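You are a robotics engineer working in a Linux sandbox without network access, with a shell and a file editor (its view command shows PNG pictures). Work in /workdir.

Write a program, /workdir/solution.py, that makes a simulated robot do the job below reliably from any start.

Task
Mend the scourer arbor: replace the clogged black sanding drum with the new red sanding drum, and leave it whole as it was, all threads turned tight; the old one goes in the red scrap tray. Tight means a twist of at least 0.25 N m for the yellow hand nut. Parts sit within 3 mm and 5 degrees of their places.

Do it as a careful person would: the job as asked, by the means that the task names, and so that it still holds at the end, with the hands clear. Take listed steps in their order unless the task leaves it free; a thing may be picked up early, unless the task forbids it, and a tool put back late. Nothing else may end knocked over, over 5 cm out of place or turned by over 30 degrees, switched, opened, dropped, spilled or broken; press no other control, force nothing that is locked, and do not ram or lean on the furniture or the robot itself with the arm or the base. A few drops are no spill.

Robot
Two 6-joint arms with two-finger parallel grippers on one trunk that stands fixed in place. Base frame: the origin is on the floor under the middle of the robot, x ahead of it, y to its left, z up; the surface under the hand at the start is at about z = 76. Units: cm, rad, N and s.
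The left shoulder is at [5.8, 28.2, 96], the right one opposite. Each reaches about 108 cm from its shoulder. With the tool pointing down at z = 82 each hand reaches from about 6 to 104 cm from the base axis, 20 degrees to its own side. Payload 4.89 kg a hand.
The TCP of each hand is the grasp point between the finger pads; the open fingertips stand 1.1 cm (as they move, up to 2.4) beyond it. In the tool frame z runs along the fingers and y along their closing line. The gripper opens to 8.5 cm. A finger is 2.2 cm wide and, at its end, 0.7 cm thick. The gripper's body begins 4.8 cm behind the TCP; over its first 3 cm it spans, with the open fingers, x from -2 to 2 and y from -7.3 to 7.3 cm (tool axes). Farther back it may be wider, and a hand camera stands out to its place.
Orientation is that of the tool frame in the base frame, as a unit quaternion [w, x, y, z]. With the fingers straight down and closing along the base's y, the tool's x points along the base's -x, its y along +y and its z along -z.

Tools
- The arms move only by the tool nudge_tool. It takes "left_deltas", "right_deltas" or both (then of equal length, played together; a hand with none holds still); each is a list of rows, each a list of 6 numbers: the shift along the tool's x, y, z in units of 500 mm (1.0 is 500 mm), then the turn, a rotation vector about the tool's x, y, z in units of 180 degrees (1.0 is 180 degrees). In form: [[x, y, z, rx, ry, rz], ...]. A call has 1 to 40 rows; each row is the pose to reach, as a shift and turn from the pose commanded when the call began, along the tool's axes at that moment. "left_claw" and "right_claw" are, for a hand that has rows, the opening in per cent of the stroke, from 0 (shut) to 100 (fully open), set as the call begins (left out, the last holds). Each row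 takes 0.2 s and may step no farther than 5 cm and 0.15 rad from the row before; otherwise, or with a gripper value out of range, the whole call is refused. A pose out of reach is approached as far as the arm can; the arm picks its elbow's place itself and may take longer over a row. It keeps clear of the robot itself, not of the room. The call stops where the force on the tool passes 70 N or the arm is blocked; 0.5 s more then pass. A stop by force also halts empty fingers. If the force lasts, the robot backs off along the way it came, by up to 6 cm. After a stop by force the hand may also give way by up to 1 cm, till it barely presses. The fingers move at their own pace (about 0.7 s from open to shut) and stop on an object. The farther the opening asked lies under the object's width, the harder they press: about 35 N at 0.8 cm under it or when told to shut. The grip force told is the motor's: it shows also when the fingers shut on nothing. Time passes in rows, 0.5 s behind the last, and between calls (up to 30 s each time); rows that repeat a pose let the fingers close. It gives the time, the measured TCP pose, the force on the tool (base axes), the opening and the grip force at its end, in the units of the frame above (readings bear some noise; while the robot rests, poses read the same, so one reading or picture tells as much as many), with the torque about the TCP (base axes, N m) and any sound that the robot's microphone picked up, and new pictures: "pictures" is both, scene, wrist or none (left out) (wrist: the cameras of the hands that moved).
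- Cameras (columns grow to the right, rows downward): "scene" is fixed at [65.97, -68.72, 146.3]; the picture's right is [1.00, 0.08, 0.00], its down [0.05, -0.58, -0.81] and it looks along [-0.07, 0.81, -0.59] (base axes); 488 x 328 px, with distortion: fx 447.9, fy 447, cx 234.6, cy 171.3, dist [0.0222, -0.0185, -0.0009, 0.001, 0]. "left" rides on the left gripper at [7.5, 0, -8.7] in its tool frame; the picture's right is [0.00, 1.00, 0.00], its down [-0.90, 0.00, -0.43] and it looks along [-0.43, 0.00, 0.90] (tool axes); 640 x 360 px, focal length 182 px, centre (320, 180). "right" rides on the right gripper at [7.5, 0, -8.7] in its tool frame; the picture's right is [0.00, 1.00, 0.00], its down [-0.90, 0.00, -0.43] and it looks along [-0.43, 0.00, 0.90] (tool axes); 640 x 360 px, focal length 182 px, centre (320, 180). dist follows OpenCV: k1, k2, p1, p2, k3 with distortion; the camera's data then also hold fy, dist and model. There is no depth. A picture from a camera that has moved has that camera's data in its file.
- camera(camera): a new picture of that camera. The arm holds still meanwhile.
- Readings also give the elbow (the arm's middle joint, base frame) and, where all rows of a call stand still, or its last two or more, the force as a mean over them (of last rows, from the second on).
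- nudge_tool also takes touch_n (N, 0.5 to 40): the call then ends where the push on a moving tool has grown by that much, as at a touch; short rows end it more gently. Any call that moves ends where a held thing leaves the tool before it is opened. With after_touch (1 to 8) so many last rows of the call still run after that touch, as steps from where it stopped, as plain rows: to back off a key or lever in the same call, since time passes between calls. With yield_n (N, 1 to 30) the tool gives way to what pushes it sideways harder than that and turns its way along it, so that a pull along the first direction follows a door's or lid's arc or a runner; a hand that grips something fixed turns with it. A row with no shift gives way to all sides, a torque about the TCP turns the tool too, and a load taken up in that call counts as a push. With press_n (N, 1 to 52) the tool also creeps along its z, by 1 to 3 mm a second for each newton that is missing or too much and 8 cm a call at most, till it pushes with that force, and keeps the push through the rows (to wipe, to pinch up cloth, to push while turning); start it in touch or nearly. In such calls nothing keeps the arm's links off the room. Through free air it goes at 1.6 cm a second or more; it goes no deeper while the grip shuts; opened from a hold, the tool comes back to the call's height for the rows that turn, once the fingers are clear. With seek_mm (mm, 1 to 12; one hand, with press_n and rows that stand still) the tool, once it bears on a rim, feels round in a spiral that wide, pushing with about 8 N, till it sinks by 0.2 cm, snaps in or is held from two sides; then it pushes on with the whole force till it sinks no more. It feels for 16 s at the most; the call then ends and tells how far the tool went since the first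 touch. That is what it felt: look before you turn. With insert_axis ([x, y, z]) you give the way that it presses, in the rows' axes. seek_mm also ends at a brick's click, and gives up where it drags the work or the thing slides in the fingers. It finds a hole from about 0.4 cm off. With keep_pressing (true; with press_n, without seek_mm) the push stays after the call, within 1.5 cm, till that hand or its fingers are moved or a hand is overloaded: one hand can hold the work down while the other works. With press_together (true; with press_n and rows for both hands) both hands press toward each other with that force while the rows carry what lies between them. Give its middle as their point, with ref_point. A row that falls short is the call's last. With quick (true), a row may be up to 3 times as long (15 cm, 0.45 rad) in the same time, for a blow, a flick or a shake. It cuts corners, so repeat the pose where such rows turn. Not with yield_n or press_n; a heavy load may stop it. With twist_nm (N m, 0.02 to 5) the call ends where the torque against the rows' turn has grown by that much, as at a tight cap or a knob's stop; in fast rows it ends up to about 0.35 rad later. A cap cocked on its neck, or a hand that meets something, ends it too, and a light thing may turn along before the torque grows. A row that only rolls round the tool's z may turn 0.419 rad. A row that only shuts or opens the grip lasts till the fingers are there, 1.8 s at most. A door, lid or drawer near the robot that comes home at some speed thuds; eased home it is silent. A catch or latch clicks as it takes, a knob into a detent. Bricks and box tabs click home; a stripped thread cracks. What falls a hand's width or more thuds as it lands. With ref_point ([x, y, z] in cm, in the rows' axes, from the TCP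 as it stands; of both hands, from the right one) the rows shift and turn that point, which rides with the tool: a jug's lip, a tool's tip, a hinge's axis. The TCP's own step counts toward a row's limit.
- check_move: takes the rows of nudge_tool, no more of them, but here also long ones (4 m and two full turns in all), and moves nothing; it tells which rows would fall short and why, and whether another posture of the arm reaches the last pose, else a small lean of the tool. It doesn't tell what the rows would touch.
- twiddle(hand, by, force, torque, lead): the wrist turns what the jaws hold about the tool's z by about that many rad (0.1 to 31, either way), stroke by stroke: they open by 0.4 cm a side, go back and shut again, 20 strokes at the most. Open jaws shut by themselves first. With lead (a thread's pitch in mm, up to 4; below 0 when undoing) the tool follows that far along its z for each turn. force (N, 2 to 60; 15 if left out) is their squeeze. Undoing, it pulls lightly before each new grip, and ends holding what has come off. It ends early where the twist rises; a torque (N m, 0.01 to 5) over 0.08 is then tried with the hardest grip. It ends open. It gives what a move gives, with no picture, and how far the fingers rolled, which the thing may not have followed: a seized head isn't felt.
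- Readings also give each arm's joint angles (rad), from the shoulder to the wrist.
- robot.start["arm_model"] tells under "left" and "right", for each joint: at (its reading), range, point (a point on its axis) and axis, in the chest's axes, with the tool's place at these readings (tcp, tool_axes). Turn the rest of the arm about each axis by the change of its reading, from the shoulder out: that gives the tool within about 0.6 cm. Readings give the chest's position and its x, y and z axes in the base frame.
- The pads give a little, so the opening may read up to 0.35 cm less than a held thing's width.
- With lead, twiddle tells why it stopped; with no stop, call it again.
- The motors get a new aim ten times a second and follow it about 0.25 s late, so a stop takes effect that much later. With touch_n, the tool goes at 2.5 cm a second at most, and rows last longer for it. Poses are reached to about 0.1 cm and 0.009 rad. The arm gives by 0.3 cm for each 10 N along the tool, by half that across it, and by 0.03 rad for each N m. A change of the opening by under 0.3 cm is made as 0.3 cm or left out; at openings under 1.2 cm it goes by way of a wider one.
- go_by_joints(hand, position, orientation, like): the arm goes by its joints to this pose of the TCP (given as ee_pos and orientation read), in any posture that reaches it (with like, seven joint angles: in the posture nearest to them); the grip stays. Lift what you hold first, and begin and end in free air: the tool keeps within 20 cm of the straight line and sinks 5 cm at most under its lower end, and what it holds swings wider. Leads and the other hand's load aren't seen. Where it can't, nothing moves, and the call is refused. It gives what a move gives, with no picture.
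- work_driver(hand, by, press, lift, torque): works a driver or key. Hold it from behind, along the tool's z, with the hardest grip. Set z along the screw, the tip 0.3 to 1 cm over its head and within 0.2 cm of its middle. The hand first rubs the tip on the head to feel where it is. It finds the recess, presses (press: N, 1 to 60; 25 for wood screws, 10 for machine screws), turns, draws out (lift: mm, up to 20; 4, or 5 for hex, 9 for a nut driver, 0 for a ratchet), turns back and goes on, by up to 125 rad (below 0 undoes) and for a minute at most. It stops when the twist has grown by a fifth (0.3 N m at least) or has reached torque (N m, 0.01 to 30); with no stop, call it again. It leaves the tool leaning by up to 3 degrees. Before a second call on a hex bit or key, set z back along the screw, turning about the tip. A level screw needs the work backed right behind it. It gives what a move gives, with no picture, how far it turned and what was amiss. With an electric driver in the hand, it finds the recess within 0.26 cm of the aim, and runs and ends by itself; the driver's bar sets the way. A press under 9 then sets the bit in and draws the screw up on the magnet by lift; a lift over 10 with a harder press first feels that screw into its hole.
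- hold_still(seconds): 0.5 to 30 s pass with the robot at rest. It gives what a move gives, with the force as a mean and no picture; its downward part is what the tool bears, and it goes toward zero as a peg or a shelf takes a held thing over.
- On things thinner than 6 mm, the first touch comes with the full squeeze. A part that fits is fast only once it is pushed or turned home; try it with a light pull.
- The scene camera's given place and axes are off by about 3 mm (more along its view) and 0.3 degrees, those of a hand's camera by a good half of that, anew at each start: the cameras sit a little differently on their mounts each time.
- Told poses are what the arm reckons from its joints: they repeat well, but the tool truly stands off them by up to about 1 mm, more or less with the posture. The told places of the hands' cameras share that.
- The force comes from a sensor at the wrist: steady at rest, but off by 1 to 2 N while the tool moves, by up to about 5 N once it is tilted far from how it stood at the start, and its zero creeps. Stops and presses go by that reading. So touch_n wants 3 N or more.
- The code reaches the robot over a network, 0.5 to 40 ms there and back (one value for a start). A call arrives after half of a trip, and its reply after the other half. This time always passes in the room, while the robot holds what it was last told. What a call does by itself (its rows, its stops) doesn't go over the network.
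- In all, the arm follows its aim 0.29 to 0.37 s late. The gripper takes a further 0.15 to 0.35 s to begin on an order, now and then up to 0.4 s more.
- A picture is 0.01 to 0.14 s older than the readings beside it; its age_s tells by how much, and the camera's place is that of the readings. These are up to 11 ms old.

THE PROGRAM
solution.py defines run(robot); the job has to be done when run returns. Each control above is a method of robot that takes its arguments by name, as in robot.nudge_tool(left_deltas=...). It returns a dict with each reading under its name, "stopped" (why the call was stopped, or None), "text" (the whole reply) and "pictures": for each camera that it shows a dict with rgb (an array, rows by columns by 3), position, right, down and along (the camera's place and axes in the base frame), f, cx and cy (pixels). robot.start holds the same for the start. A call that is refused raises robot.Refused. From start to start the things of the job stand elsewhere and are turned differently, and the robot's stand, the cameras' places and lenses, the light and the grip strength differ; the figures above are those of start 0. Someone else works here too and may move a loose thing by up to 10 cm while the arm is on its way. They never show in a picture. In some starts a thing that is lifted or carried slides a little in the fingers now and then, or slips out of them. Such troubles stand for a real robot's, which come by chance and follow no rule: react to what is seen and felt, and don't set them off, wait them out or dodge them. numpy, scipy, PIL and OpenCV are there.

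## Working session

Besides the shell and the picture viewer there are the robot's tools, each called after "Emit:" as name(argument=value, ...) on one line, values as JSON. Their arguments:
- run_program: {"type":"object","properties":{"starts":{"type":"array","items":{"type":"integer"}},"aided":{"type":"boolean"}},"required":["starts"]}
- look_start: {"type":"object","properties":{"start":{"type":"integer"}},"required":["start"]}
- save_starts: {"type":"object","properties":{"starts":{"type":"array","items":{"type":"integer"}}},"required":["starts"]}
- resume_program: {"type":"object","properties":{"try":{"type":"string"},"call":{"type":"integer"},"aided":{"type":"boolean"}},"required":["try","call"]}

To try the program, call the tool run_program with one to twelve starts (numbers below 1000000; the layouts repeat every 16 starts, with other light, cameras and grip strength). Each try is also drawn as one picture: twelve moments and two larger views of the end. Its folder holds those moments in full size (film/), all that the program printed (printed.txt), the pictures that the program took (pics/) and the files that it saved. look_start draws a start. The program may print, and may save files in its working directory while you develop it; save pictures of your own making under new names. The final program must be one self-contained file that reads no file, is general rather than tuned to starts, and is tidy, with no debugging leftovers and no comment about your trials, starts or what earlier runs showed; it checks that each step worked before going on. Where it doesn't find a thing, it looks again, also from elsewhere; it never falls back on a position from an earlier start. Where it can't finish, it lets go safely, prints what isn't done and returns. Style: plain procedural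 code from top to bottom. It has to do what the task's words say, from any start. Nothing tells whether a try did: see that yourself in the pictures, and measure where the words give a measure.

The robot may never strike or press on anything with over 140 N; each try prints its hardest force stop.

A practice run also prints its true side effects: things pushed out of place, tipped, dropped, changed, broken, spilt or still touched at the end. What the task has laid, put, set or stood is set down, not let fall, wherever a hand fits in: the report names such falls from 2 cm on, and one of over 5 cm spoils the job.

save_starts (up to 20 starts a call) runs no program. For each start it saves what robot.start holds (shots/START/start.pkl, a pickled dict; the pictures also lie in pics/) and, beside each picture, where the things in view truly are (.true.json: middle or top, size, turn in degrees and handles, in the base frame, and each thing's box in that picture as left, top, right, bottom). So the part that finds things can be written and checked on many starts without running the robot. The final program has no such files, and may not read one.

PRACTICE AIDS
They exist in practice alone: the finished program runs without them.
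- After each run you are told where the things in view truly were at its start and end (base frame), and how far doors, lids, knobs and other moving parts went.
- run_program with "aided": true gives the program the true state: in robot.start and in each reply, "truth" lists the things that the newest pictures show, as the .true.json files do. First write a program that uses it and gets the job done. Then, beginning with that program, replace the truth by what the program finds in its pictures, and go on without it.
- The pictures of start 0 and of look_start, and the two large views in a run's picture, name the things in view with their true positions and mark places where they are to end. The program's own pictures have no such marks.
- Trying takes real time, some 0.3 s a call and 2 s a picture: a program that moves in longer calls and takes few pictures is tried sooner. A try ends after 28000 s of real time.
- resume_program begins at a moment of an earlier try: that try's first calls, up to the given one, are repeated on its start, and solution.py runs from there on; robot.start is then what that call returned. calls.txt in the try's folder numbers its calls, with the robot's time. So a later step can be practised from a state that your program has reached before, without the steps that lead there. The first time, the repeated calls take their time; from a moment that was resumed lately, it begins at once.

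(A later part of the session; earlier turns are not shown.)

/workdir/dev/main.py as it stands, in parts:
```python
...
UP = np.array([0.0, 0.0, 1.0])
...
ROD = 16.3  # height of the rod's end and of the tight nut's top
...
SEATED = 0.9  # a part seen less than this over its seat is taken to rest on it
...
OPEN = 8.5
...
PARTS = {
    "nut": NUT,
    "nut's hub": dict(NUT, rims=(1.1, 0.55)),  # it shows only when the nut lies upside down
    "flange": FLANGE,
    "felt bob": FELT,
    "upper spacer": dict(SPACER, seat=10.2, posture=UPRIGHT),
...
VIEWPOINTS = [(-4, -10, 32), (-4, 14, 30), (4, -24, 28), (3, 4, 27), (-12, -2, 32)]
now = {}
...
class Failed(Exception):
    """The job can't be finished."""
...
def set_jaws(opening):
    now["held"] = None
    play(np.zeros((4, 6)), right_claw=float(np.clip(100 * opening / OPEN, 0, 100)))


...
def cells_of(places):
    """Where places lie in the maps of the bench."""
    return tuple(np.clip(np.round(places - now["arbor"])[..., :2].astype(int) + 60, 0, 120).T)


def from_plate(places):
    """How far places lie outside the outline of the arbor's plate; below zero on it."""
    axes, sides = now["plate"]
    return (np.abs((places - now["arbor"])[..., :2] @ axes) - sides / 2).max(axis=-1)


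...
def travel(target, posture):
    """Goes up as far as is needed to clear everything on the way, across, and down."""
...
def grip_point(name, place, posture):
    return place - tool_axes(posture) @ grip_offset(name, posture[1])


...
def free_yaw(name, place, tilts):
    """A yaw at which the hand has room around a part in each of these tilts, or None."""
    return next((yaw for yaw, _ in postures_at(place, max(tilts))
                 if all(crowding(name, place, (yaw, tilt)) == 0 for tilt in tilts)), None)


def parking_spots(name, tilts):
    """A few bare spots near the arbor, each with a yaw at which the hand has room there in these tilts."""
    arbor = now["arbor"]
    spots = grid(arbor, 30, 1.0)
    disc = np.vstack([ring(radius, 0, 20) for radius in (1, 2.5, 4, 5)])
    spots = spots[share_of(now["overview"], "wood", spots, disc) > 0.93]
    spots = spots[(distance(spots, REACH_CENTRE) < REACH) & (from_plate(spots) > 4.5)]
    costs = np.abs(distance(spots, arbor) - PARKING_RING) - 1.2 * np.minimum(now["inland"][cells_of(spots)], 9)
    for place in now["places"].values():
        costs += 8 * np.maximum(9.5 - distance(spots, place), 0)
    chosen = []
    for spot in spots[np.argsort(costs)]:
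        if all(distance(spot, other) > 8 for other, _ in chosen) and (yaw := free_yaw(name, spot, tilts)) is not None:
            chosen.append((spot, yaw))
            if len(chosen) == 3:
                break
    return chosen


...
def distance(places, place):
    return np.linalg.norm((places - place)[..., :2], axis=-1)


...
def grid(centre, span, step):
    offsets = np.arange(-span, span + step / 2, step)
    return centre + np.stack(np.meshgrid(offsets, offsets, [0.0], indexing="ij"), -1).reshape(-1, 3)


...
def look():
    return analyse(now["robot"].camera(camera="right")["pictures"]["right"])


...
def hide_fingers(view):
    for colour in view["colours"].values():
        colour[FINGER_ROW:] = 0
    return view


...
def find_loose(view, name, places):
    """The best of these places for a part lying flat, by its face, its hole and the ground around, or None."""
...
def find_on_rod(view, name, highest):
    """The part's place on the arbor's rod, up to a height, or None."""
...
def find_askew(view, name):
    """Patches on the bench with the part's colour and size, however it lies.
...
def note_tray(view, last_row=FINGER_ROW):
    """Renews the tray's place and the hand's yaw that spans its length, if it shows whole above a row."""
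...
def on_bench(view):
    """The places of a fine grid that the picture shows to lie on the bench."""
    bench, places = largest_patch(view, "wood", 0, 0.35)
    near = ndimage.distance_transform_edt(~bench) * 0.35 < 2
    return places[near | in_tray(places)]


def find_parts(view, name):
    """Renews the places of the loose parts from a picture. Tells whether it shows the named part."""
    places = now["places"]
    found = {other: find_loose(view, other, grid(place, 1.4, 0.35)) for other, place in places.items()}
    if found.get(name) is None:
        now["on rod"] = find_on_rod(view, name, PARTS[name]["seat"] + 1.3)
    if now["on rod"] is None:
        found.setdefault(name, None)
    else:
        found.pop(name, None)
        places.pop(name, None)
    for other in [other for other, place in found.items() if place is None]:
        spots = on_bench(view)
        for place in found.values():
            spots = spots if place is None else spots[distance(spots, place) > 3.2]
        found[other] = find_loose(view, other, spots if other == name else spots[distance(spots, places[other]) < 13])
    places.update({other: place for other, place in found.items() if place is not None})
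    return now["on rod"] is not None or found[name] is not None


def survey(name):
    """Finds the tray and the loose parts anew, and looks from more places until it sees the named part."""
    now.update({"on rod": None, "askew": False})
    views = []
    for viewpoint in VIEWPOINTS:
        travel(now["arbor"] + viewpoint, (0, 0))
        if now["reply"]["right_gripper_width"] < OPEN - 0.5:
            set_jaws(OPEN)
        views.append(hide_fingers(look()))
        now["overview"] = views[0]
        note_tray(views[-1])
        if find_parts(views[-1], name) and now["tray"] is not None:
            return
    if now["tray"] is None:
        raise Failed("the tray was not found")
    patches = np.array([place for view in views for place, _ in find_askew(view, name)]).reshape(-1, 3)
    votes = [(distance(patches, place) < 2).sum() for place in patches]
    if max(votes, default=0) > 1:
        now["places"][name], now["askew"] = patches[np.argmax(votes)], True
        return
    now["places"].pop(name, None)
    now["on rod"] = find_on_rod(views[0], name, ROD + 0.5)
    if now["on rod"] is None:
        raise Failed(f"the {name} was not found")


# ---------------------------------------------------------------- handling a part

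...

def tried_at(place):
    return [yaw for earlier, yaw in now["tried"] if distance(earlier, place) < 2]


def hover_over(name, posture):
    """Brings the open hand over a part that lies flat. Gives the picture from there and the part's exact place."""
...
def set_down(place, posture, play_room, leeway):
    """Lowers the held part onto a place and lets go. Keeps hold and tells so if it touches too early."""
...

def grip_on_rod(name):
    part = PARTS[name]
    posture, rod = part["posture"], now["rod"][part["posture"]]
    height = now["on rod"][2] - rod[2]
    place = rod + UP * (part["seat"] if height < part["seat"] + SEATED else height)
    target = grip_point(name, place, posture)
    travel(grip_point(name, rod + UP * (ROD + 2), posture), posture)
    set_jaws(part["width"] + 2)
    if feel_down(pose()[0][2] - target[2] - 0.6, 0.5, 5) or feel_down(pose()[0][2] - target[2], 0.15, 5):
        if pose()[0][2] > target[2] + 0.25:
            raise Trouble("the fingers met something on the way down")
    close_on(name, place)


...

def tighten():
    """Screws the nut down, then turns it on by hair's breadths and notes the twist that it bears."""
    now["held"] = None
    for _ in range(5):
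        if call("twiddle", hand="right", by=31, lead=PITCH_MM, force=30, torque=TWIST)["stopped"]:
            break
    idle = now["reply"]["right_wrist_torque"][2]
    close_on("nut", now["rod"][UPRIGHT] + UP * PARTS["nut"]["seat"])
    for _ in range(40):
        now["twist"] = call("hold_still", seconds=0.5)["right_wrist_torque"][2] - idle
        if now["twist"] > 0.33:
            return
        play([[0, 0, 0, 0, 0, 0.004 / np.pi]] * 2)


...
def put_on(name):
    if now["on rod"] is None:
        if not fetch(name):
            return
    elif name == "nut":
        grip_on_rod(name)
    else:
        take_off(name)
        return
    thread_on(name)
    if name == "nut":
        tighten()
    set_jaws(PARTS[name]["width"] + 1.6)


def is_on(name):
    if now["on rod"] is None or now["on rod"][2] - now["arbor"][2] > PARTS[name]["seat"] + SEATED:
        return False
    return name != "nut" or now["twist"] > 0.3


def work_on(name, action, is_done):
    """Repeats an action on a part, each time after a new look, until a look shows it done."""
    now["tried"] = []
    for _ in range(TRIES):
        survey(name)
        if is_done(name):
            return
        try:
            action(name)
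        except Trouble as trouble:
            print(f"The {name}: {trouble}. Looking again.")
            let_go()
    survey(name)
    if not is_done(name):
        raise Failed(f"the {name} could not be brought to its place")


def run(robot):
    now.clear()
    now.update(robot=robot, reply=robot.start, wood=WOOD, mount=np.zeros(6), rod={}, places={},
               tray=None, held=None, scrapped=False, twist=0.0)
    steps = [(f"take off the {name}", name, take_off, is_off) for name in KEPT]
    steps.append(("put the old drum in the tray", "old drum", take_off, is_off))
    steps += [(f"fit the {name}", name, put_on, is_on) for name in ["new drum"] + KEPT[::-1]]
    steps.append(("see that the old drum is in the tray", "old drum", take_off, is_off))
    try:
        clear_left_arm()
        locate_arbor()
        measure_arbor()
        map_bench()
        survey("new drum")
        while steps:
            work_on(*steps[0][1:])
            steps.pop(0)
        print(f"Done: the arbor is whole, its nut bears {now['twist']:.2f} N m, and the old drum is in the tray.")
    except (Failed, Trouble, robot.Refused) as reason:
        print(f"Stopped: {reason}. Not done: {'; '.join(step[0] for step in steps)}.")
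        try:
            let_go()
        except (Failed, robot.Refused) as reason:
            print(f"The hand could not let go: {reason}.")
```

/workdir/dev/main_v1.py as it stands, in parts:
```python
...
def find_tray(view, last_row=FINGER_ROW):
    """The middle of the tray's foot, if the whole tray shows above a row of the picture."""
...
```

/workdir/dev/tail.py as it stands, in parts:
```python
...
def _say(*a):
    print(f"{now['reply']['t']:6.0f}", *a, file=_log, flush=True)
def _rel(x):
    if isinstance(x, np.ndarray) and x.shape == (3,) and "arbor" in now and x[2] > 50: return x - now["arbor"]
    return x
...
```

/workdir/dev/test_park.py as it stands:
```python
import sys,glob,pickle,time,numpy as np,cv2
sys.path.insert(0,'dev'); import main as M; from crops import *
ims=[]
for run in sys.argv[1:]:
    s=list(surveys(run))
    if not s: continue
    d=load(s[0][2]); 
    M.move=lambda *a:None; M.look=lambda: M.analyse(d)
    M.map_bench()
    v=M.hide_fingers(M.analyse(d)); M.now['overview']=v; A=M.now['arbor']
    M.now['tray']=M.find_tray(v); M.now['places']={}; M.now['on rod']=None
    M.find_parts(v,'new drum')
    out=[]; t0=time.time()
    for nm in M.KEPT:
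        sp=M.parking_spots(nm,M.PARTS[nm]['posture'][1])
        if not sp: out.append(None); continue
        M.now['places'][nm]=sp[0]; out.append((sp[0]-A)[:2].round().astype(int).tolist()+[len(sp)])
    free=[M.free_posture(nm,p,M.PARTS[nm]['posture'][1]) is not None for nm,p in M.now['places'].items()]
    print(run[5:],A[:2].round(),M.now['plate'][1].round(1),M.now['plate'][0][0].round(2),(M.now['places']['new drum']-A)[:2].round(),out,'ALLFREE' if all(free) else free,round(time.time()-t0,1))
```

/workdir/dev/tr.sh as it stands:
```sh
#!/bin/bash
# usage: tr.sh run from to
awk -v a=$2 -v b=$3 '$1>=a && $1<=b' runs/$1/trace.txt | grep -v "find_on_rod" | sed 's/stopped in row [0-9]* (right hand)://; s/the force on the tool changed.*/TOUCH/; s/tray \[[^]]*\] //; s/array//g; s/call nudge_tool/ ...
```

View /workdir/pics/m.png

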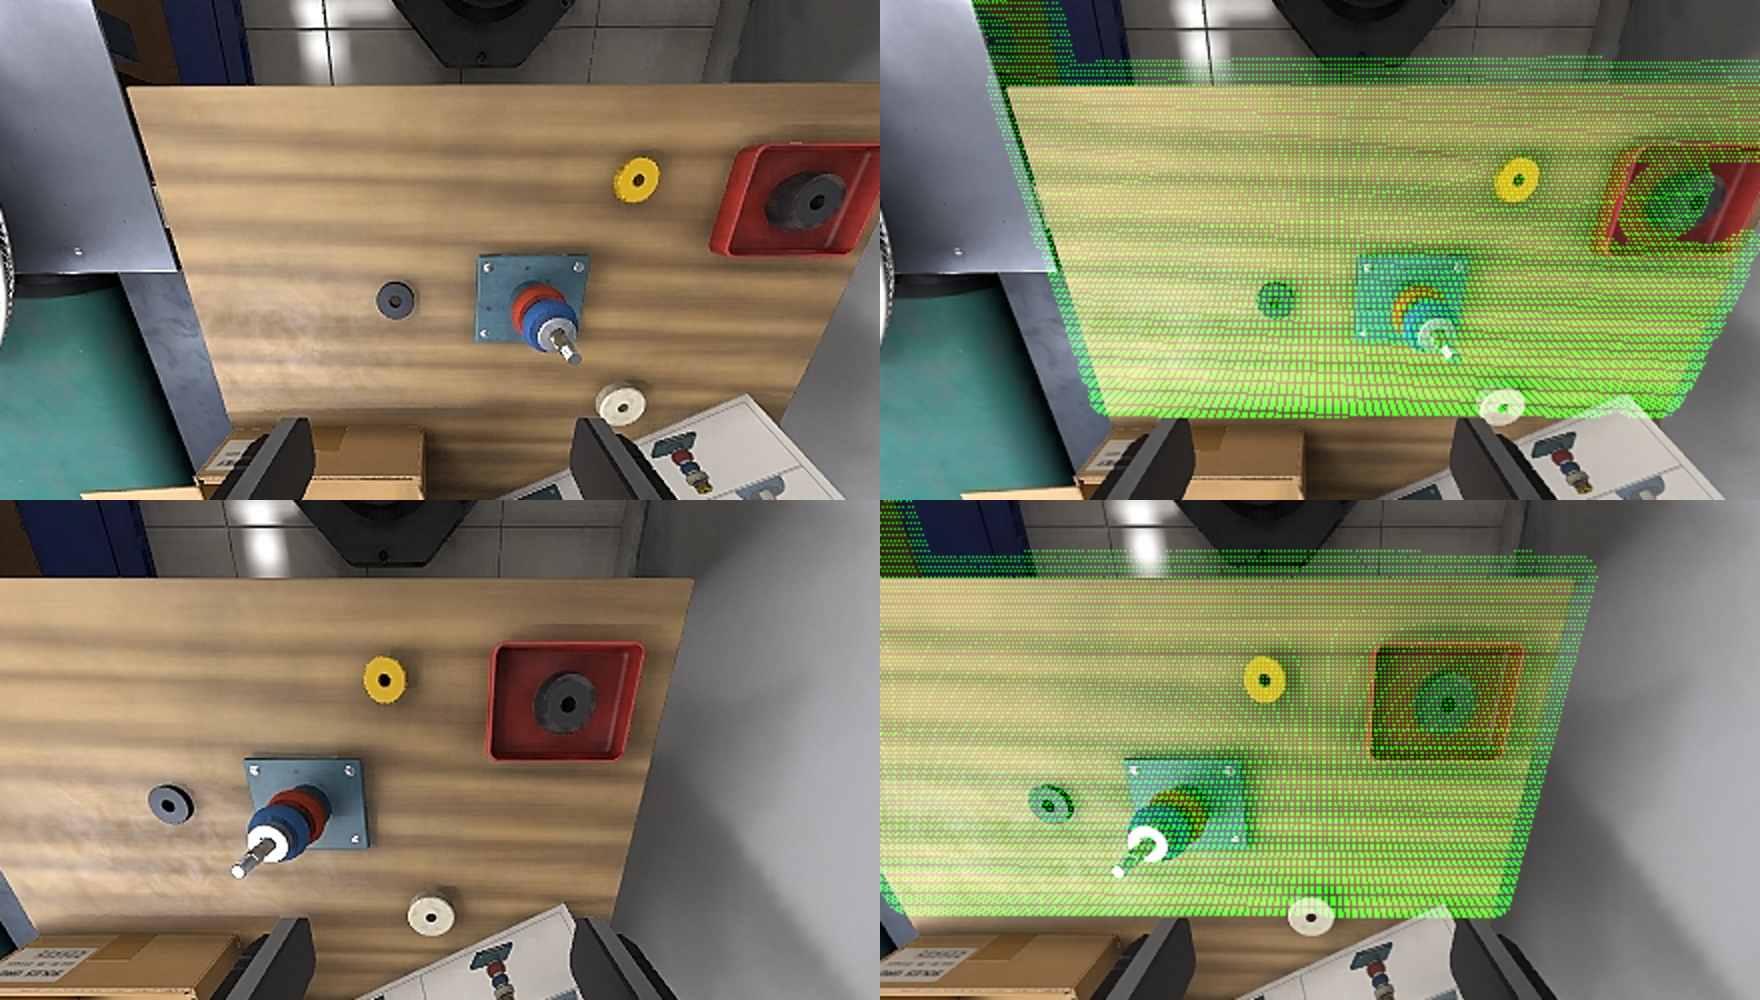

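```bash
cd /workdir && python - <<'EOF'
s=open('dev/main.py').read()
old=s[s.index('def find_parts(view, name):'):s.index('# ---------------------------------------------------------------- handling a part')]
new='''def find_parts(view, name):
    """Renews the places of the loose parts from a picture. Tells whether it shows the named part."""
    places = now["places"]
    found = {other: find_loose(view, other, grid(place, 1.4, 0.35)) for other, place in places.items()}
    places.update({other: place for other, place in found.items() if place is not None})
    for other in dict.fromkeys([name, *places] if now["on rod"] is None else places):
        if found.get(other) is None:
            spots = on_bench(view)
            for third, place in places.items():
                spots = spots[distance(spots, place) < 13 if third == other else distance(spots, place) > 3.2]
            found[other] = find_loose(view, other, spots)
            if found[other] is not None:
                places[other] = found[other]
    return now["on rod"] is not None or found[name] is not None


def tried_at(place):
    """The yaws of the grips that have been tried at a place for the present part."""
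    return [yaw for earlier, yaw in now["tried"] if distance(earlier, place) < 2]


def survey(name):
    """Finds the tray and the loose parts anew, and looks from more places until it sees the named part."""
    now.update({"on rod": None, "askew": False})
    views = []
    for viewpoint in VIEWPOINTS:
        travel(now["arbor"] + viewpoint, (0, 0))
        if now["reply"]["right_gripper_width"] < OPEN - 0.5:
            set_jaws(OPEN)
        views.append(hide_fingers(look()))
        note_tray(views[-1])
        if len(views) == 1:
            now["overview"] = views[0]
            if name not in now["places"] and len(tried_at(now["arbor"])) < 3:
                now["on rod"] = find_on_rod(views[0], name, PARTS[name]["seat"] + 1.3)
        if find_parts(views[-1], name) and now["tray"] is not None:
            return
    if now["tray"] is None:
        raise Failed("the tray was not found")
    patches = np.array([place for view in views for place, _ in find_askew(view, name)]).reshape(-1, 3)
    votes = [(distance(patches, place) < 2).sum() for place in patches]
    if max(votes, default=0) > 1:
        now["places"][name], now["askew"] = patches[np.argmax(votes)], True
        return
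    now["places"].pop(name, None)
    for view in views:
        now["on rod"] = find_on_rod(view, name, ROD + 0.5)
        if now["on rod"] is not None:
            return
    raise Failed(f"the {name} was not found")


'''
s=s.replace(old,new)
s=s.replace('''def tried_at(place):
    return [yaw for earlier, yaw in now["tried"] if distance(earlier, place) < 2]


''','')
s=s.replace('''    height = now["on rod"][2] - rod[2]
    place = rod + UP * (part["seat"] if height < part["seat"] + SEATED else height)
    target = grip_point(name, place, posture)
''','''    place = rod + UP * (part["seat"] if seen_seated(name) else now["on rod"][2] - rod[2])
    target = grip_point(name, place, posture)
    now["tried"].append((place, posture[0]))
''')
s=s.replace('''def grip_on_rod(name):''','''def seen_seated(name):
    return now["on rod"] is not None and now["on rod"][2] - now["arbor"][2] < PARTS[name]["seat"] + SEATED


def grip_on_rod(name):''')
s=s.replace('''    elif name == "nut":
        grip_on_rod(name)''','''    elif name == "nut" or seen_seated(name):
        grip_on_rod(name)''')
s=s.replace('''        tighten()
    set_jaws(PARTS[name]["width"] + 1.6)
''','''        tighten()
    set_jaws(PARTS[name]["width"] + 1.6)
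    now["fitted"] = name
''')
old=s[s.index('def is_on(name):'):s.index('def work_on(')]
s=s.replace(old,'''def is_on(name):
    """Whether the part has been both felt and seen on its seat, and the nut is tight."""
    return now["fitted"] == name and seen_seated(name) and (name != "nut" or now["twist"] > 0.3)


''')
s=s.replace('''tray=None, held=None, scrapped=False, twist=0.0)''','''tried=[], tray=None, held=None, fitted=None, scrapped=False, twist=0.0)''')
s=s.replace('''- 1.2 * np.minimum(now["inland"][cells_of(spots)], 9)''','''- 5 * np.sqrt(now["inland"][cells_of(spots)])''')
open('dev/main.py','w').write(s)
t=open('dev/test_park.py').read()
t=t.replace("M.now['tray']=M.find_tray(v);","M.note_tray(v);").replace("sp=M.parking_spots(nm,M.PARTS[nm]['posture'][1])","sp=[x[0] for x in M.parking_spots(nm,[M.PARTS[nm]['posture'][1]])]").replace("M.free_posture(nm,p,M.PARTS[nm]['posture'][1])","M.free_yaw(nm,p,[M.PARTS[nm]['posture'][1]])")
open('dev/test_park.py','w').write(t)
EOF
timeout 570 python dev/test_park.py runs/018_start* runs/017* 2>&1 | sed 's/.*\] \[\[/[[/; s/, 3\]/]/g' | cut -c1-200
python - <<'EOF'
import glob
n=m=0
for tr in sorted(glob.glob('/workdir/runs/01[3-8]_*/trace.txt')):
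    looks=0
    for l in open(tr):
        w=l.split()
        if len(w)<2: continue
        if w[1]=='look': looks+=1
        elif w[1]=='survey':
            if 'rod None' not in l:
                n+=1
                if looks>1: m+=1; print(tr[14:26],l[:60].strip(),looks)
            looks=0
        elif w[1] in('==','call','grip','feel_down','arbor'): looks=0
print(n,m)
EOF
```

```text
[[-5, -14], [5, -14], [-11, 10], [-13, -7], [-2, 14], [-16, 2]] ALLFREE 0.2
[[-6, -14], [-11, 10], [-13, -7], [-3, -23], [10, -8], [-16, 2]] ALLFREE 0.3
[[-2, -15], [-11, 10], [1, 15], [8, -13], [-14, -4], [-7, -23]] ALLFREE 0.3
[[-3, -15], [4, 14], [-11, 9], [7, -13], [-13, -6], [2, -23]] ALLFREE 0.3
[[3, -15], [-11, 9], [1, 15], [-5, -20], [-14, -5], [10, -8]] ALLFREE 0.3
[[-5, -14], [4, 14], [-11, 10], [-13, -7], [-2, -23], [10, -8]] ALLFREE 0.2
[[-1, -14], [-10, -11], [-11, 10], [1, 15], [-14, -2], [9, -12]] ALLFREE 0.2
[[-2, -15], [-11, -10], [-11, 9], [2, 15], [8, -13], [-15, 0]] ALLFREE 0.3
[[-2, -15], [-11, 10], [-11, -10], [8, -13], [-2, 14], [-14, 0]] [False, True, True, True, True, True, True] 0.2
[[-3, -15], [4, 14], [-11, -10], [-11, 9], [7, -13], [-15, 0]] [False, True, True, True, True, True, True] 0.3
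[[-10, -11], [4, 14], [-11, 10], [7, -12], [-14, -2], [-10, -21]] ALLFREE 0.3
[[-1, -15], [4, 14], [-11, 9], [-14, -3], [8, -12], [-6, -23]] ALLFREE 0.2
[[-2, -15], [-11, -10], [-11, 10], [8, -13], [-2, 14], [-14, 0]] [False, True, True, True, True, True, True] 0.2
[[-10, -11], [4, 14], [-11, 9], [7, -12], [-14, -2], [-10, -21]] ALLFREE 0.2
[[-2, -15], [-11, 10], [-10, -10], [8, -13], [-14, -1], [3, -23]] ALLFREE 0.8
018_start47/ 835 survey felt bob rod [ 0.   0.  11.1] tray [-10.    25 2
018_start47/ 1344 survey flange rod [ 0.   0.  14.1] tray [-10.   24.5 4
495 2
```

```bash
cd /workdir && python - <<'EOF'
s=open('dev/main.py').read()
s=s.replace('''    for view in views:
        now["on rod"] = find_on_rod(view, name, ROD + 0.5)
        if now["on rod"] is not None:
            return
    raise Failed(f"the {name} was not found")
''','''    now["on rod"] = find_on_rod(views[0], name, ROD + 0.5)
    if now["on rod"] is None:
        raise Failed(f"the {name} was not found")
''')
open('dev/main.py','w').write(s)
EOF
cp dev/inject.py dev/inject_nut.py
cat > dev/inject.py <<'EOF'


# ---- development only: parts are laid somewhere else than the program believes; extra views
_rng = np.random.default_rng()
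_park, _work = park, work_on
_done = set()
def park(later=()):
    name, tilt, A = now["held"], now["level"], now["arbor"]
    if name not in _done and _rng.random() < 0.7:
        _done.add(name)
        planned = parking_spots(name, {tilt})[0][0]
        free = now["free"]; now["free"] = free.copy(); now["free"][:78, 25:80] = True
        r = PARTS[name]["width"] / 2
        for _ in range(300):
            a = _rng.uniform(0, 2 * np.pi); spot = planned + _rng.uniform(7, 10) * np.array([np.cos(a), np.sin(a), 0])
            if not (-19 + r < spot[0] - A[0] < 16.5 - r and -33 < spot[1] - A[1] < 19): continue
            if from_plate(spot) < r + 0.7 or any(distance(spot, p) < r + PARTS[o]["width"] / 2 + 0.7 for o, p in now["places"].items()): continue
            yaw = free_yaw(name, spot, [tilt])
            if yaw is not None:
                _say("INJECT moved", name, _rel(planned), _rel(spot))
                ok = set_down(spot, (yaw, tilt), 1.6, 0.9)
                now["free"] = free
                if ok:
                    now["places"][name] = planned
                    return
                break
        now["free"] = free
    return _park(later)
def work_on(name, action, is_done):
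    _work(name, action, is_done)
    if _rng.random() < 0.35:
        for viewpoint in VIEWPOINTS[1:]:
            travel(now["arbor"] + viewpoint, (0, 0)); look()
EOF
cat dev/main.py dev/tail.py dev/inject.py > solution.py && python -c "import ast;ast.parse(open('solution.py').read())"
```

```text
(no output)
```

Emit:
run_program(starts=[29,31,32,34,35,47], aided=true)

```text
start 29: the program ran to its end; ended at 277 s after 62 calls; force stops 0; side effects: arbor nut on the floor; picture: runs/019_start29/film.png
truly, at the start (base frame, cm): new red sanding drum middle [62.7, -26.1, 77.5], turned -79.0 degrees; arbor spacer middle [56.0, -1.0, 83.2], turned -90.0 degrees; blue sanding drum middle [56.0, -1.0, 85.0], turned -90.0 degrees; felt bob middle [56.0, -1.0, 88.4], turned -90.0 degrees; arbor flange middle [56.0, -1.0, 89.9], turned -90.0 degrees; yellow hand nut middle [56.0, -1.0, 91.3], turned -90.0 degrees; clogged black sanding drum middle [56.0, -1.0, 81.1], turned -90.0 degrees; red scrap tray top [46.0, 24.0, 76.4], turned -90.0 degrees; red scrap tray middle [46.0, 24.0, 77.5], turned -90.0 degrees; low carton front flap middle [76.2, -26.0, 81.9], turned to -60.0 degrees (shut 0.0, open 150.0); low carton left flap middle [86.5, -11.5, 91.4], turned to 110.0 degrees (shut 0.0, open 150.0); arbor leaflet middle [85.9, 12.3, 89.3], turned -63.0 degrees
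truly, at the end (base frame, cm): new red sanding drum middle [62.7, -26.1, 77.5], turned -79.0 degrees; arbor spacer middle [56.0, -1.0, 83.2], turned -90.0 degrees; blue sanding drum middle [56.0, -1.0, 85.0], turned -90.0 degrees; felt bob middle [56.0, -1.0, 88.4], turned -90.0 degrees; arbor flange middle [56.0, -1.0, 89.9], turned -90.0 degrees; yellow hand nut middle [-18.2, -28.9, 0.9], turned 56.0 degrees; clogged black sanding drum middle [56.0, -1.0, 81.1], turned -90.0 degrees; red scrap tray top [46.0, 24.0, 76.4], turned -90.0 degrees; red scrap tray middle [46.0, 24.0, 77.5], turned -90.0 degrees
truly, parts that move: low carton front flap turns from 0 (shut) to 150 (open) degrees: -60 at the start, -60 to -60 on the way, -60 at the end; low carton left flap turns from 0 (shut) to 150 (open) degrees: 110 at the start, 110 to 110 on the way, 110 at the end; low carton right flap turns from 0 (shut) to 150 (open) degrees: 176 at the start, 176 to 176 on the way, 176 at the end; low carton back flap turns from 0 (shut) to 150 (open) degrees: 125 at the start, 125 to 125 on the way, 125 at the end
The nut: it slipped out of the fingers. Looking again.
Stopped: the nut was not found. Not done: take off the nut; take off the flange; take off the felt bob; take off the upper spacer; take off the blue drum; take off the lower spacer; put the old drum in the tray; fit the new drum; fit the lower spacer; fit the blue drum; fit the upper spacer; fit the felt bob; fit the flange; fit the nut; see that the old drum is in the tray.

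start 31: the program ran to its end; ended at 1198 s after 456 calls; force stops 0; side effects: none; picture: runs/019_start31/film.png
truly, at the start (base frame, cm): new red sanding drum middle [50.0, -13.5, 77.5], turned 140.0 degrees; arbor spacer middle [61.0, -1.0, 83.2], turned -90.0 degrees; blue sanding drum middle [61.0, -1.0, 85.0], turned -90.0 degrees; felt bob middle [61.0, -1.0, 88.4], turned -90.0 degrees; arbor flange middle [61.0, -1.0, 89.9], turned -90.0 degrees; yellow hand nut middle [61.0, -1.0, 91.3], turned -90.0 degrees; clogged black sanding drum middle [61.0, -1.0, 81.1], turned -90.0 degrees; red scrap tray top [51.0, 24.0, 76.4], turned -90.0 degrees; red scrap tray middle [51.0, 24.0, 77.5], turned -90.0 degrees; low carton front flap middle [81.2, -26.0, 81.9], turned to -60.0 degrees (shut 0.0, open 150.0)
truly, at the end (base frame, cm): new red sanding drum middle [61.0, -1.0, 81.1], turned 140.0 degrees; arbor spacer middle [61.0, -1.0, 83.2], turned -90.0 degrees; blue sanding drum middle [61.0, -1.0, 85.0], turned -90.0 degrees; felt bob middle [61.0, -1.0, 88.4], turned -89.0 degrees; arbor flange middle [61.0, -1.0, 89.9], turned -87.0 degrees; yellow hand nut middle [61.0, -1.0, 91.3], turned 57.0 degrees; clogged black sanding drum middle [51.1, 24.6, 77.9], turned -90.0 degrees; red scrap tray top [51.1, 24.3, 76.4], turned -90.0 degrees; red scrap tray middle [51.1, 24.3, 77.5], turned -90.0 degrees
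truly, parts that move: low carton front flap turns from 0 (shut) to 150 (open) degrees: -60 at the start, -60 to -60 on the way, -60 at the end; low carton left flap turns from 0 (shut) to 150 (open) degrees: 110 at the start, 110 to 110 on the way, 110 at the end; low carton right flap turns from 0 (shut) to 150 (open) degrees: 176 at the start, 176 to 176 on the way, 176 at the end; low carton back flap turns from 0 (shut) to 150 (open) degrees: 125 at the start, 125 to 125 on the way, 125 at the end
The flange: the fingers did not close on it. Looking again.
Done: the arbor is whole, its nut bears 0.36 N m, and the old drum is in the tray.

start 32: the program ran to its end; ended at 1375 s after 546 calls; force stops 0; side effects: none; picture: runs/019_start32/film.png
truly, at the start (base frame, cm): new red sanding drum middle [57.1, -12.9, 77.5], turned 39.0 degrees; blue sanding drum middle [61.0, -1.0, 85.0], turned -90.0 degrees; felt bob middle [61.0, -1.0, 88.4], turned -90.0 degrees; arbor flange middle [61.0, -1.0, 89.9], turned -90.0 degrees; yellow hand nut middle [61.0, -1.0, 91.3], turned -90.0 degrees; clogged black sanding drum middle [61.0, -1.0, 81.1], turned -90.0 degrees; red scrap tray top [51.0, 24.0, 76.4], turned -90.0 degrees; red scrap tray middle [51.0, 24.0, 77.5], turned -90.0 degrees; low carton front flap middle [81.2, -26.0, 81.9], turned to -60.0 degrees (shut 0.0, open 150.0); low carton left flap middle [91.5, -11.5, 91.4], turned to 110.0 degrees (shut 0.0, open 150.0)
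truly, at the end (base frame, cm): new red sanding drum middle [61.0, -1.0, 81.1], turned 39.0 degrees; blue sanding drum middle [61.0, -1.0, 85.0], turned -95.0 degrees; felt bob middle [61.0, -1.0, 88.4], turned -90.0 degrees; arbor flange middle [61.0, -1.0, 89.9], turned -75.0 degrees; yellow hand nut middle [61.0, -1.0, 91.3], turned 42.0 degrees; clogged black sanding drum middle [51.0, 24.5, 77.9], turned -90.0 degrees; red scrap tray top [51.0, 24.0, 76.4], turned -90.0 degrees; low carton left flap middle [91.5, -11.5, 91.4], turned to 110.0 degrees (shut 0.0, open 150.0); low carton front flap middle [81.2, -26.0, 81.9], turned to -60.0 degrees (shut 0.0, open 150.0)
truly, parts that move: low carton front flap turns from 0 (shut) to 150 (open) degrees: -60 at the start, -60 to -60 on the way, -60 at the end; low carton left flap turns from 0 (shut) to 150 (open) degrees: 110 at the start, 110 to 110 on the way, 110 at the end; low carton right flap turns from 0 (shut) to 150 (open) degrees: 176 at the start, 176 to 176 on the way, 176 at the end; low carton back flap turns from 0 (shut) to 150 (open) degrees: 125 at the start, 125 to 125 on the way, 125 at the end
The flange: the fingers did not close on it. Looking again.
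The flange: the fingers did not close on it. Looking again.
The flange: the fingers did not close on it. Looking again.
The flange: it slipped out of the fingers. Looking again.
The flange: the fingers did not close on it. Looking again.
Done: the arbor is whole, its nut bears 0.48 N m, and the old drum is in the tray.

start 34: the program ran to its end; ended at 1135 s after 421 calls; force stops 0; side effects: none; picture: runs/019_start34/film.png
truly, at the start (base frame, cm): new red sanding drum middle [72.1, -14.5, 77.5], turned -123.0 degrees; blue sanding drum middle [66.0, -1.0, 85.0], turned -90.0 degrees; felt bob middle [66.0, -1.0, 88.4], turned -90.0 degrees; arbor flange middle [66.0, -1.0, 89.9], turned -90.0 degrees; yellow hand nut middle [66.0, -1.0, 91.3], turned -90.0 degrees; clogged black sanding drum middle [66.0, -1.0, 81.1], turned -90.0 degrees; red scrap tray top [56.0, 24.0, 76.4], turned -90.0 degrees; red scrap tray middle [56.0, 24.0, 77.5], turned -90.0 degrees
truly, at the end (base frame, cm): new red sanding drum middle [66.0, -1.0, 81.1], turned -123.0 degrees; blue sanding drum middle [66.0, -1.0, 85.0], turned -90.0 degrees; felt bob middle [66.0, -1.0, 88.4], turned -98.0 degrees; arbor flange middle [66.0, -1.0, 89.9], turned -89.0 degrees; yellow hand nut middle [66.0, -1.0, 91.3], turned 43.0 degrees; clogged black sanding drum middle [56.5, 24.1, 77.9], turned -90.0 degrees; red scrap tray top [56.2, 24.0, 76.4], turned -90.0 degrees; low carton left flap middle [96.5, -11.5, 91.4], turned to 110.0 degrees (shut 0.0, open 150.0); low carton front flap middle [86.2, -26.0, 81.9], turned to -60.0 degrees (shut 0.0, open 150.0)
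truly, parts that move: low carton left flap turns from 0 (shut) to 150 (open) degrees: 110 at the start, 110 to 110 on the way, 110 at the end; low carton front flap turns from 0 (shut) to 150 (open) degrees: -60 at the start, -60 to -60 on the way, -60 at the end; low carton right flap turns from 0 (shut) to 150 (open) degrees: 176 at the start, 176 to 176 on the way, 176 at the end; low carton back flap turns from 0 (shut) to 150 (open) degrees: 125 at the start, 125 to 125 on the way, 125 at the end
The new drum: it is not where it was seen. Looking again.
Done: the arbor is whole, its nut bears 0.41 N m, and the old drum is in the tray.

start 35: the program ran to its end; ended at 1210 s after 470 calls; force stops 0; side effects: none; picture: runs/019_start35/film.png
truly, at the start (base frame, cm): new red sanding drum middle [61.6, -23.6, 77.5], turned -95.0 degrees; blue sanding drum middle [56.0, -1.0, 85.0], turned -90.0 degrees; felt bob middle [56.0, -1.0, 88.4], turned -90.0 degrees; arbor flange middle [56.0, -1.0, 89.9], turned -90.0 degrees; yellow hand nut middle [56.0, -1.0, 91.3], turned -90.0 degrees; clogged black sanding drum middle [56.0, -1.0, 81.1], turned -90.0 degrees; red scrap tray top [46.0, 24.0, 76.4], turned -90.0 degrees; red scrap tray middle [46.0, 24.0, 77.5], turned -90.0 degrees; low carton front flap middle [76.2, -26.0, 81.9], turned to -60.0 degrees (shut 0.0, open 150.0); low carton left flap middle [86.5, -11.5, 91.4], turned to 110.0 degrees (shut 0.0, open 150.0)
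truly, at the end (base frame, cm): new red sanding drum middle [56.0, -1.0, 81.1], turned -47.0 degrees; blue sanding drum middle [56.0, -1.1, 85.0], turned -93.0 degrees; felt bob middle [56.0, -1.0, 88.4], turned -89.0 degrees; arbor flange middle [56.0, -1.0, 89.9], turned -90.0 degrees; yellow hand nut middle [56.0, -1.0, 91.3], turned 47.0 degrees; clogged black sanding drum middle [46.4, 24.3, 77.9], turned -90.0 degrees; red scrap tray top [46.1, 24.0, 76.4], turned -90.0 degrees; low carton left flap middle [86.5, -11.5, 91.4], turned to 110.0 degrees (shut 0.0, open 150.0); low carton front flap middle [76.2, -26.0, 81.9], turned to -60.0 degrees (shut 0.0, open 150.0)
truly, parts that move: low carton front flap turns from 0 (shut) to 150 (open) degrees: -60 at the start, -60 to -60 on the way, -60 at the end; low carton left flap turns from 0 (shut) to 150 (open) degrees: 110 at the start, 110 to 110 on the way, 110 at the end; low carton right flap turns from 0 (shut) to 150 (open) degrees: 176 at the start, 176 to 176 on the way, 176 at the end; low carton back flap turns from 0 (shut) to 150 (open) degrees: 125 at the start, 125 to 125 on the way, 125 at the end
Done: the arbor is whole, its nut bears 0.49 N m, and the old drum is in the tray.

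start 47: the program ran to its end; ended at 1430 s after 562 calls; force stops 0; side effects: pressed on arbor stand with the arm or base; picture: runs/019_start47/film.png
truly, at the start (base frame, cm): new red sanding drum middle [50.0, -13.5, 77.5], turned 140.0 degrees; blue sanding drum middle [61.0, -1.0, 85.0], turned -90.0 degrees; felt bob middle [61.0, -1.0, 88.4], turned -90.0 degrees; arbor flange middle [61.0, -1.0, 89.9], turned -90.0 degrees; yellow hand nut middle [61.0, -1.0, 91.3], turned -90.0 degrees; clogged black sanding drum middle [61.0, -1.0, 81.1], turned -90.0 degrees; red scrap tray top [51.0, 24.0, 76.4], turned -90.0 degrees; low carton front flap middle [81.2, -26.0, 81.9], turned to -60.0 degrees (shut 0.0, open 150.0); red scrap tray middle [51.0, 24.0, 77.5], turned -90.0 degrees; low carton left flap middle [91.5, -11.5, 91.4], turned to 110.0 degrees (shut 0.0, open 150.0)
truly, at the end (base frame, cm): new red sanding drum middle [61.0, -1.0, 81.1], turned 133.0 degrees; blue sanding drum middle [61.0, -1.0, 85.0], turned -60.0 degrees; felt bob middle [61.0, -1.0, 88.4], turned -105.0 degrees; arbor flange middle [61.0, -1.0, 89.9], turned -90.0 degrees; yellow hand nut middle [61.0, -1.0, 91.3], turned 40.0 degrees; clogged black sanding drum middle [51.0, 24.6, 77.9], turned -89.0 degrees; red scrap tray top [51.0, 24.0, 76.4], turned -90.0 degrees; low carton left flap middle [91.5, -11.5, 91.4], turned to 110.0 degrees (shut 0.0, open 150.0); low carton front flap middle [81.2, -26.0, 81.9], turned to -60.0 degrees (shut 0.0, open 150.0)
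truly, parts that move: low carton front flap turns from 0 (shut) to 150 (open) degrees: -60 at the start, -60 to -60 on the way, -60 at the end; low carton left flap turns from 0 (shut) to 150 (open) degrees: 110 at the start, 110 to 110 on the way, 110 at the end; low carton right flap turns from 0 (shut) to 150 (open) degrees: 176 at the start, 176 to 176 on the way, 176 at the end; low carton back flap turns from 0 (shut) to 150 (open) degrees: 125 at the start, 125 to 125 on the way, 125 at the end
The felt bob: the fingers did not close on it. Looking again.
The felt bob: the fingers did not close on it. Looking again.
The felt bob: the fingers did not close on it. Looking again.
The felt bob: the fingers did not close on it. Looking again.
The felt bob: the fingers did not close on it. Looking again.
The felt bob: the fingers did not close on it. Looking again.
The felt bob: the fingers did not close on it. Looking again.
Done: the arbor is whole, its nut bears 0.46 N m, and the old drum is in the tray.
```

```bash
cd /workdir && dev/tr.sh 019_start29 230 262 200 | sed 's/{.*}//'; grep -n "" runs/019_start29/calls.txt | sed -n 44,52p | cut -c1-260; echo; grep -n "" runs/018_start36/calls.txt | sed -n 44,53p | cut -c1-200; echo; grep -h "left the tool" runs/018_start38/trace.txt runs/019_start32/trace.txt | cut -c1-120; grep "INJECT\|== gather\|survey felt" runs/019_start47/trace.txt | sed "s/tray.*'felt bob'//; s/array//; s/  */ /g" | cut -c1-200
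```

```text
 241 call twiddle ['hand', 'by', 'lead', 'force'] [-0.08 0.1 18.65] F [-0.1, -0.6, -0.4] Tz -0.02 w 3.81 g 35.3 it has come off its thread and is still held -9.425
 242 ['right_claw'] [-0.08 0.1 18.65] F [0.0, -0.72, -0.49] Tz -0.02 w 3.81 g 34.4 
 242 == lift_off_rod ()
 244 parking_spots (nut ) -> (([ -3. -15. 0.] -90.00) ([-10. -11. 0.] -90.00) ([ 4. 14. 0.] -90.00))
 244 INJECT moved nut [ -3. -15. 0.] [ -9.43 -11.42 0. ]
 244 == set_down ([ -9.43 -11.42 0. ] (-90.00 0.00) 1.60 0.90)
 250 [] [-5.74 -7.01 21.31] F [-0.1, -0.1, -0.5] Tz 0.01 w 0.0 g 0.1 the held thing left the tool; the commanded pose is now the measured one ['heard: thud, thud'] 
 252 call hold_still ['seconds'] [-5.74 -7. 21.31] F [-0.15, 0.0, -0.5] Tz 0.0 w 2.81 g 0.0 ['heard: thud, thud'] 
 252 == let_go ()
 260 ['right_claw'] [ -3.95 -10. 32.01] F [-0.35, -0.1, -0.37] Tz 0.0 w 8.52 g 0.0 
 260 look 14
 262 look 15
44:44 244.1 s nudge_tool
45:45 245.2 s nudge_tool
46:46 250.2 s nudge_tool
47:47 252.2 s hold_still
48:48 254.2 s hold_still
49:49 255.8 s nudge_tool
50:50 257.3 s nudge_tool
51:51 259.7 s nudge_tool
52:52 259.8 s camera

44:44 257.4 s nudge_tool
45:45 258.6 s nudge_tool
46:46 263.9 s nudge_tool
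47:47 267.7 s nudge_tool
48:48 269.8 s hold_still
49:49 271.8 s hold_still
50:50 273.5 s nudge_tool
51:51 276.8 s nudge_tool
52:52 279.1 s nudge_tool
53:53 279.2 s camera

   386    call nudge_tool [] [-12.01  -3.97   7.07] F [-0.2, 0.9, -0.3] Tz -0.01 w 2.23 g 0.2 stopped in row 8 (right ha
   998    call nudge_tool [] [11.66 10.41  5.31] F [0.8, -0.1, -0.1] Tz -0.01 w 3.24 g 0.0 stopped in row 6 (right hand)
 298 INJECT moved flange [ 4. 14. 0.] [-4.65 10.85 0. ]
 321 survey felt bob rod [ 0. 0. 11.5] tray [-10. 25.5 0. ] {'new drum': (-11.0, -12.4), 'nut': (-1.0, -15.0), 'flange': (-4.7, 11.1)} [(([ 0.09, 0.05, 11.46]), 0)]
 337 INJECT moved felt bob [ 5. 14. 0.] [11.33 9.93 0. ]
 359 survey felt bob rod None : (10.7, 9.7)} [(([11.39, 9.85, 0.06]), 0)]
 442 INJECT moved blue drum [ 9. -12. 0.] [ 8.38 -21.59 0. ]
 498 INJECT moved lower spacer [ 8. -12. 0.] [-1.51 -9.61 0. ]
 808 survey felt bob rod None : (11.1, 10.0), 'old drum': (-10.0, 25.5)} [(([11.39, 9.85, 0.06]), 0)]
 808 == gather (felt bob)
 843 survey felt bob rod None : (11.1, 9.7), 'old drum': (-10.0, 25.2)} [(([11.39, 9.85, 0.06]), 0)]
 843 == gather (felt bob)
 877 survey felt bob rod None : (10.7, 9.7), 'old drum': (-10.0, 25.5)} [(([11.39, 9.85, 0.06]), 0)]
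 877 == gather (felt bob)
 912 survey felt bob rod None : (11.1, 9.7), 'old drum': (-10.0, 25.5)} [(([11.39, 9.85, 0.06]), 0)]
 912 == gather (felt bob)
 947 survey felt bob rod None : (10.7, 9.7), 'old drum': (-10.0, 25.5)} [(([11.39, 9.85, 0.06]), 0)]
 947 == gather (felt bob)
 982 survey felt bob rod None : (10.7, 9.7), 'old drum': (-10.0, 25.2)} [(([11.39, 9.85, 0.06]), 0)]
 982 == gather (felt bob)
 1023 survey felt bob rod None : (11.8, 10.0), 'old drum': (-10.0, 25.5)} [(([11.49, 10.15, 0.06]), 0)]
 1023 == gather (felt bob)
 1064 survey felt bob rod None : (11.8, 10.0), 'old drum': (-10.0, 25.5)} [(([11.49, 10.15, 0.06]), 0)]
 1064 == gather (felt bob)
 1114 survey felt bob rod None : (-10.1, -10.9)} [(([-10.01, -10.95, 0.06]), 0)]
 1157 survey felt bob rod [ 0. 0. 11.55] tray [-9.87 25.5 0. ] {'nut': (-1.0, -15.0), 'flange': (-4.7, 11.1), 'old drum': (-10.0, 25.5)} [(([ 0.09, 0.05, 11.46]), 0)]
```

```bash
cd /workdir && dev/tr.sh 019_start47 808 1100 150 | grep "touch_n\|find_askew\|feel_down" | grep -v "feel_down.*True"; echo; t=$(grep "== put_on (flange" runs/019_start32/trace.txt | head -1| awk '{print $1}'); grep "INJECT" runs/019_start3[12]/trace.txt | grep flange; dev/tr.sh 019_start32 $t $((t+230)) 150 | grep "touch_n\|find_askew\|feel_down\|== gather\|g [1-9]" | grep -v "feel_down.*True"; t=$(grep "== put_on (flange" runs/019_start31/trace.txt | head -1| awk '{print $1}'); echo; dev/tr.sh 019_start31 $t $((t+70)) 150 | grep "touch_n\|find_askew\|feel_down\|== gather\|g [1-9]" | grep -v "feel_down.*True"
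```

```text
 812 find_askew (view felt bob) -> (([11.3 9.9 0. ] None))
 827 ['touch_n'] [11.75 9.56 4.29] F [0.6, 1.2, 0.0] Tz -0.07 w 8.0 g 0.0 the arm was blocked (forearm on something outside); the commanded pose is no
 846 find_askew (view felt bob) -> (([11.3 9.9 0. ] None))
 861 ['touch_n'] [11.67 9.7 4.24] F [0.1, 1.1, -0.2] Tz -0.04 w 8.0 g 0.1 the arm was blocked (forearm on something outside); the commanded pose is no
 881 find_askew (view felt bob) -> (([11.3 9.9 0. ] None))
 896 ['touch_n'] [11.73 9.76 4.53] F [-0.1, 0.4, -0.4] Tz -0.01 w 8.0 g 0.0 the arm was blocked (forearm on something outside); the commanded pose is 
 916 find_askew (view felt bob) -> (([11.35 9.95 0. ] None))
 931 ['touch_n'] [11.68 9.81 4.49] F [0.1, 0.2, 0.0] Tz 0.0 w 8.0 g 0.0 the arm was blocked (forearm on something outside); the commanded pose is now 
 951 find_askew (view felt bob) -> (([11.3 9.9 0. ] None))
 966 ['touch_n'] [11.76 9.79 4.35] F [0.0, 0.4, 0.8] Tz -0.01 w 8.0 g 0.0 the arm was blocked (forearm on something outside); the commanded pose is no
 986 find_askew (view felt bob) -> (([11.3 9.9 0. ] None))
 1001 ['touch_n'] [11.57 10.14 3.38] F [-0.9, 0.4, 0.7] Tz 0.01 w 8.0 g 0.0 the arm was blocked (forearm on something outside); the commanded pose is 
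 1027 find_askew (view felt bob) -> (([11.5 10.2 0. ] None))
 1042 ['touch_n'] [11.87 10.1 4.48] F [0.0, 0.6, 0.2] Tz -0.02 w 8.0 g 0.0 the arm was blocked (forearm on something outside); the commanded pose is n
 1068 find_askew (view felt bob) -> (([11.5 10.2 0. ] None))
 1083 ['touch_n'] [11.21 10. 1.7 ] F [-0.1, 0.5, 2.4] Tz 0.02 w 8.0 g 0.6 TOUCH

runs/019_start31/trace.txt:   303 INJECT moved flange [  0. -15.   0.] [  7.81 -20.27   0.  ]
runs/019_start32/trace.txt:   308 INJECT moved flange [ 5. 14.  0.] [11.75 10.53  0.  ]
 869 == gather (flange)
 872 find_askew (view flange) -> (([12. 10.6 0. ] None))
 887 ['touch_n'] [12.25 11.01 3.55] F [1.0, 0.2, 0.2] Tz -0.03 w 6.59 g 0.1 the arm was blocked (forearm on something outside); the commanded pose is 
 904 == gather (flange)
 908 find_askew (view flange) -> (([11.95 10.55 0. ] None))
 923 ['touch_n'] [12.45 10.61 4.83] F [0.4, 0.3, 0.1] Tz -0.04 w 6.59 g 0.2 the arm was blocked (forearm on something outside); the commanded pose is 
 940 == gather (flange)
 943 find_askew (view flange) -> (([11.95 10.55 0. ] None))
 957 ['touch_n'] [12.1 10.68 3.57] F [0.3, 0.5, -0.1] Tz -0.04 w 6.59 g 0.1 the arm was blocked (forearm on something outside); the commanded pose is 
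 974 == gather (flange)
 978 find_askew (view flange) -> (([12. 10.5 0. ] None))
 993 ['touch_n'] [11.67 10.4 2.11] F [0.9, 0.0, 1.1] Tz -0.02 w 6.59 g 0.2 TOUCH
 997 ['right_claw'] [11.6 10.39 2.82] F [1.6, 0.05, -0.35] Tz -0.01 w 4.05 g 33.2 
 1010 == gather (flange)
 1014 find_askew (view flange) -> (([11.8 10.5 0. ] None))
 1029 ['touch_n'] [12.3 10.55 4.79] F [0.7, 0.3, -0.1] Tz -0.04 w 6.64 g 0.0 the arm was blocked (forearm on something outside); the commanded pose is
 1046 == gather (flange)
 1050 find_askew (view flange) -> (([11.8 10.5 0. ] None))
 1065 ['touch_n'] [11.41 10.41 2.09] F [1.2, -0.1, 0.8] Tz 0.02 w 6.64 g 0.2 TOUCH
 1069 ['right_claw'] [11.44 10.39 2.79] F [0.88, -0.03, -0.33] Tz -0.01 w 4.05 g 33.7 
 1082 feel_down (3.12 0.40) -> False
 1085 ['touch_n'] [ -3.23 -14.51 3.13] F [0.8, -0.3, 0.7] Tz -0.05 w 4.05 g 32.5 TOUCH

 868 feel_down (3.52 0.35 5) -> False
 896 feel_down (3.45 0.35 5) -> False
 898 ['right_claw'] [ 7.48 -12.48 2.49] F [-0.33, -0.89, -2.07] Tz 0.01 w 4.22 g 35.2 
 916 feel_down (2.91 0.13) -> False
 917 feel_down (0.05 0.40) -> False
 919 ['touch_n'] [ 0.02 0.01 15.88] F [-0.4, 0.1, -0.5] Tz 0.01 w 4.22 g 35.4 TOUCH
```

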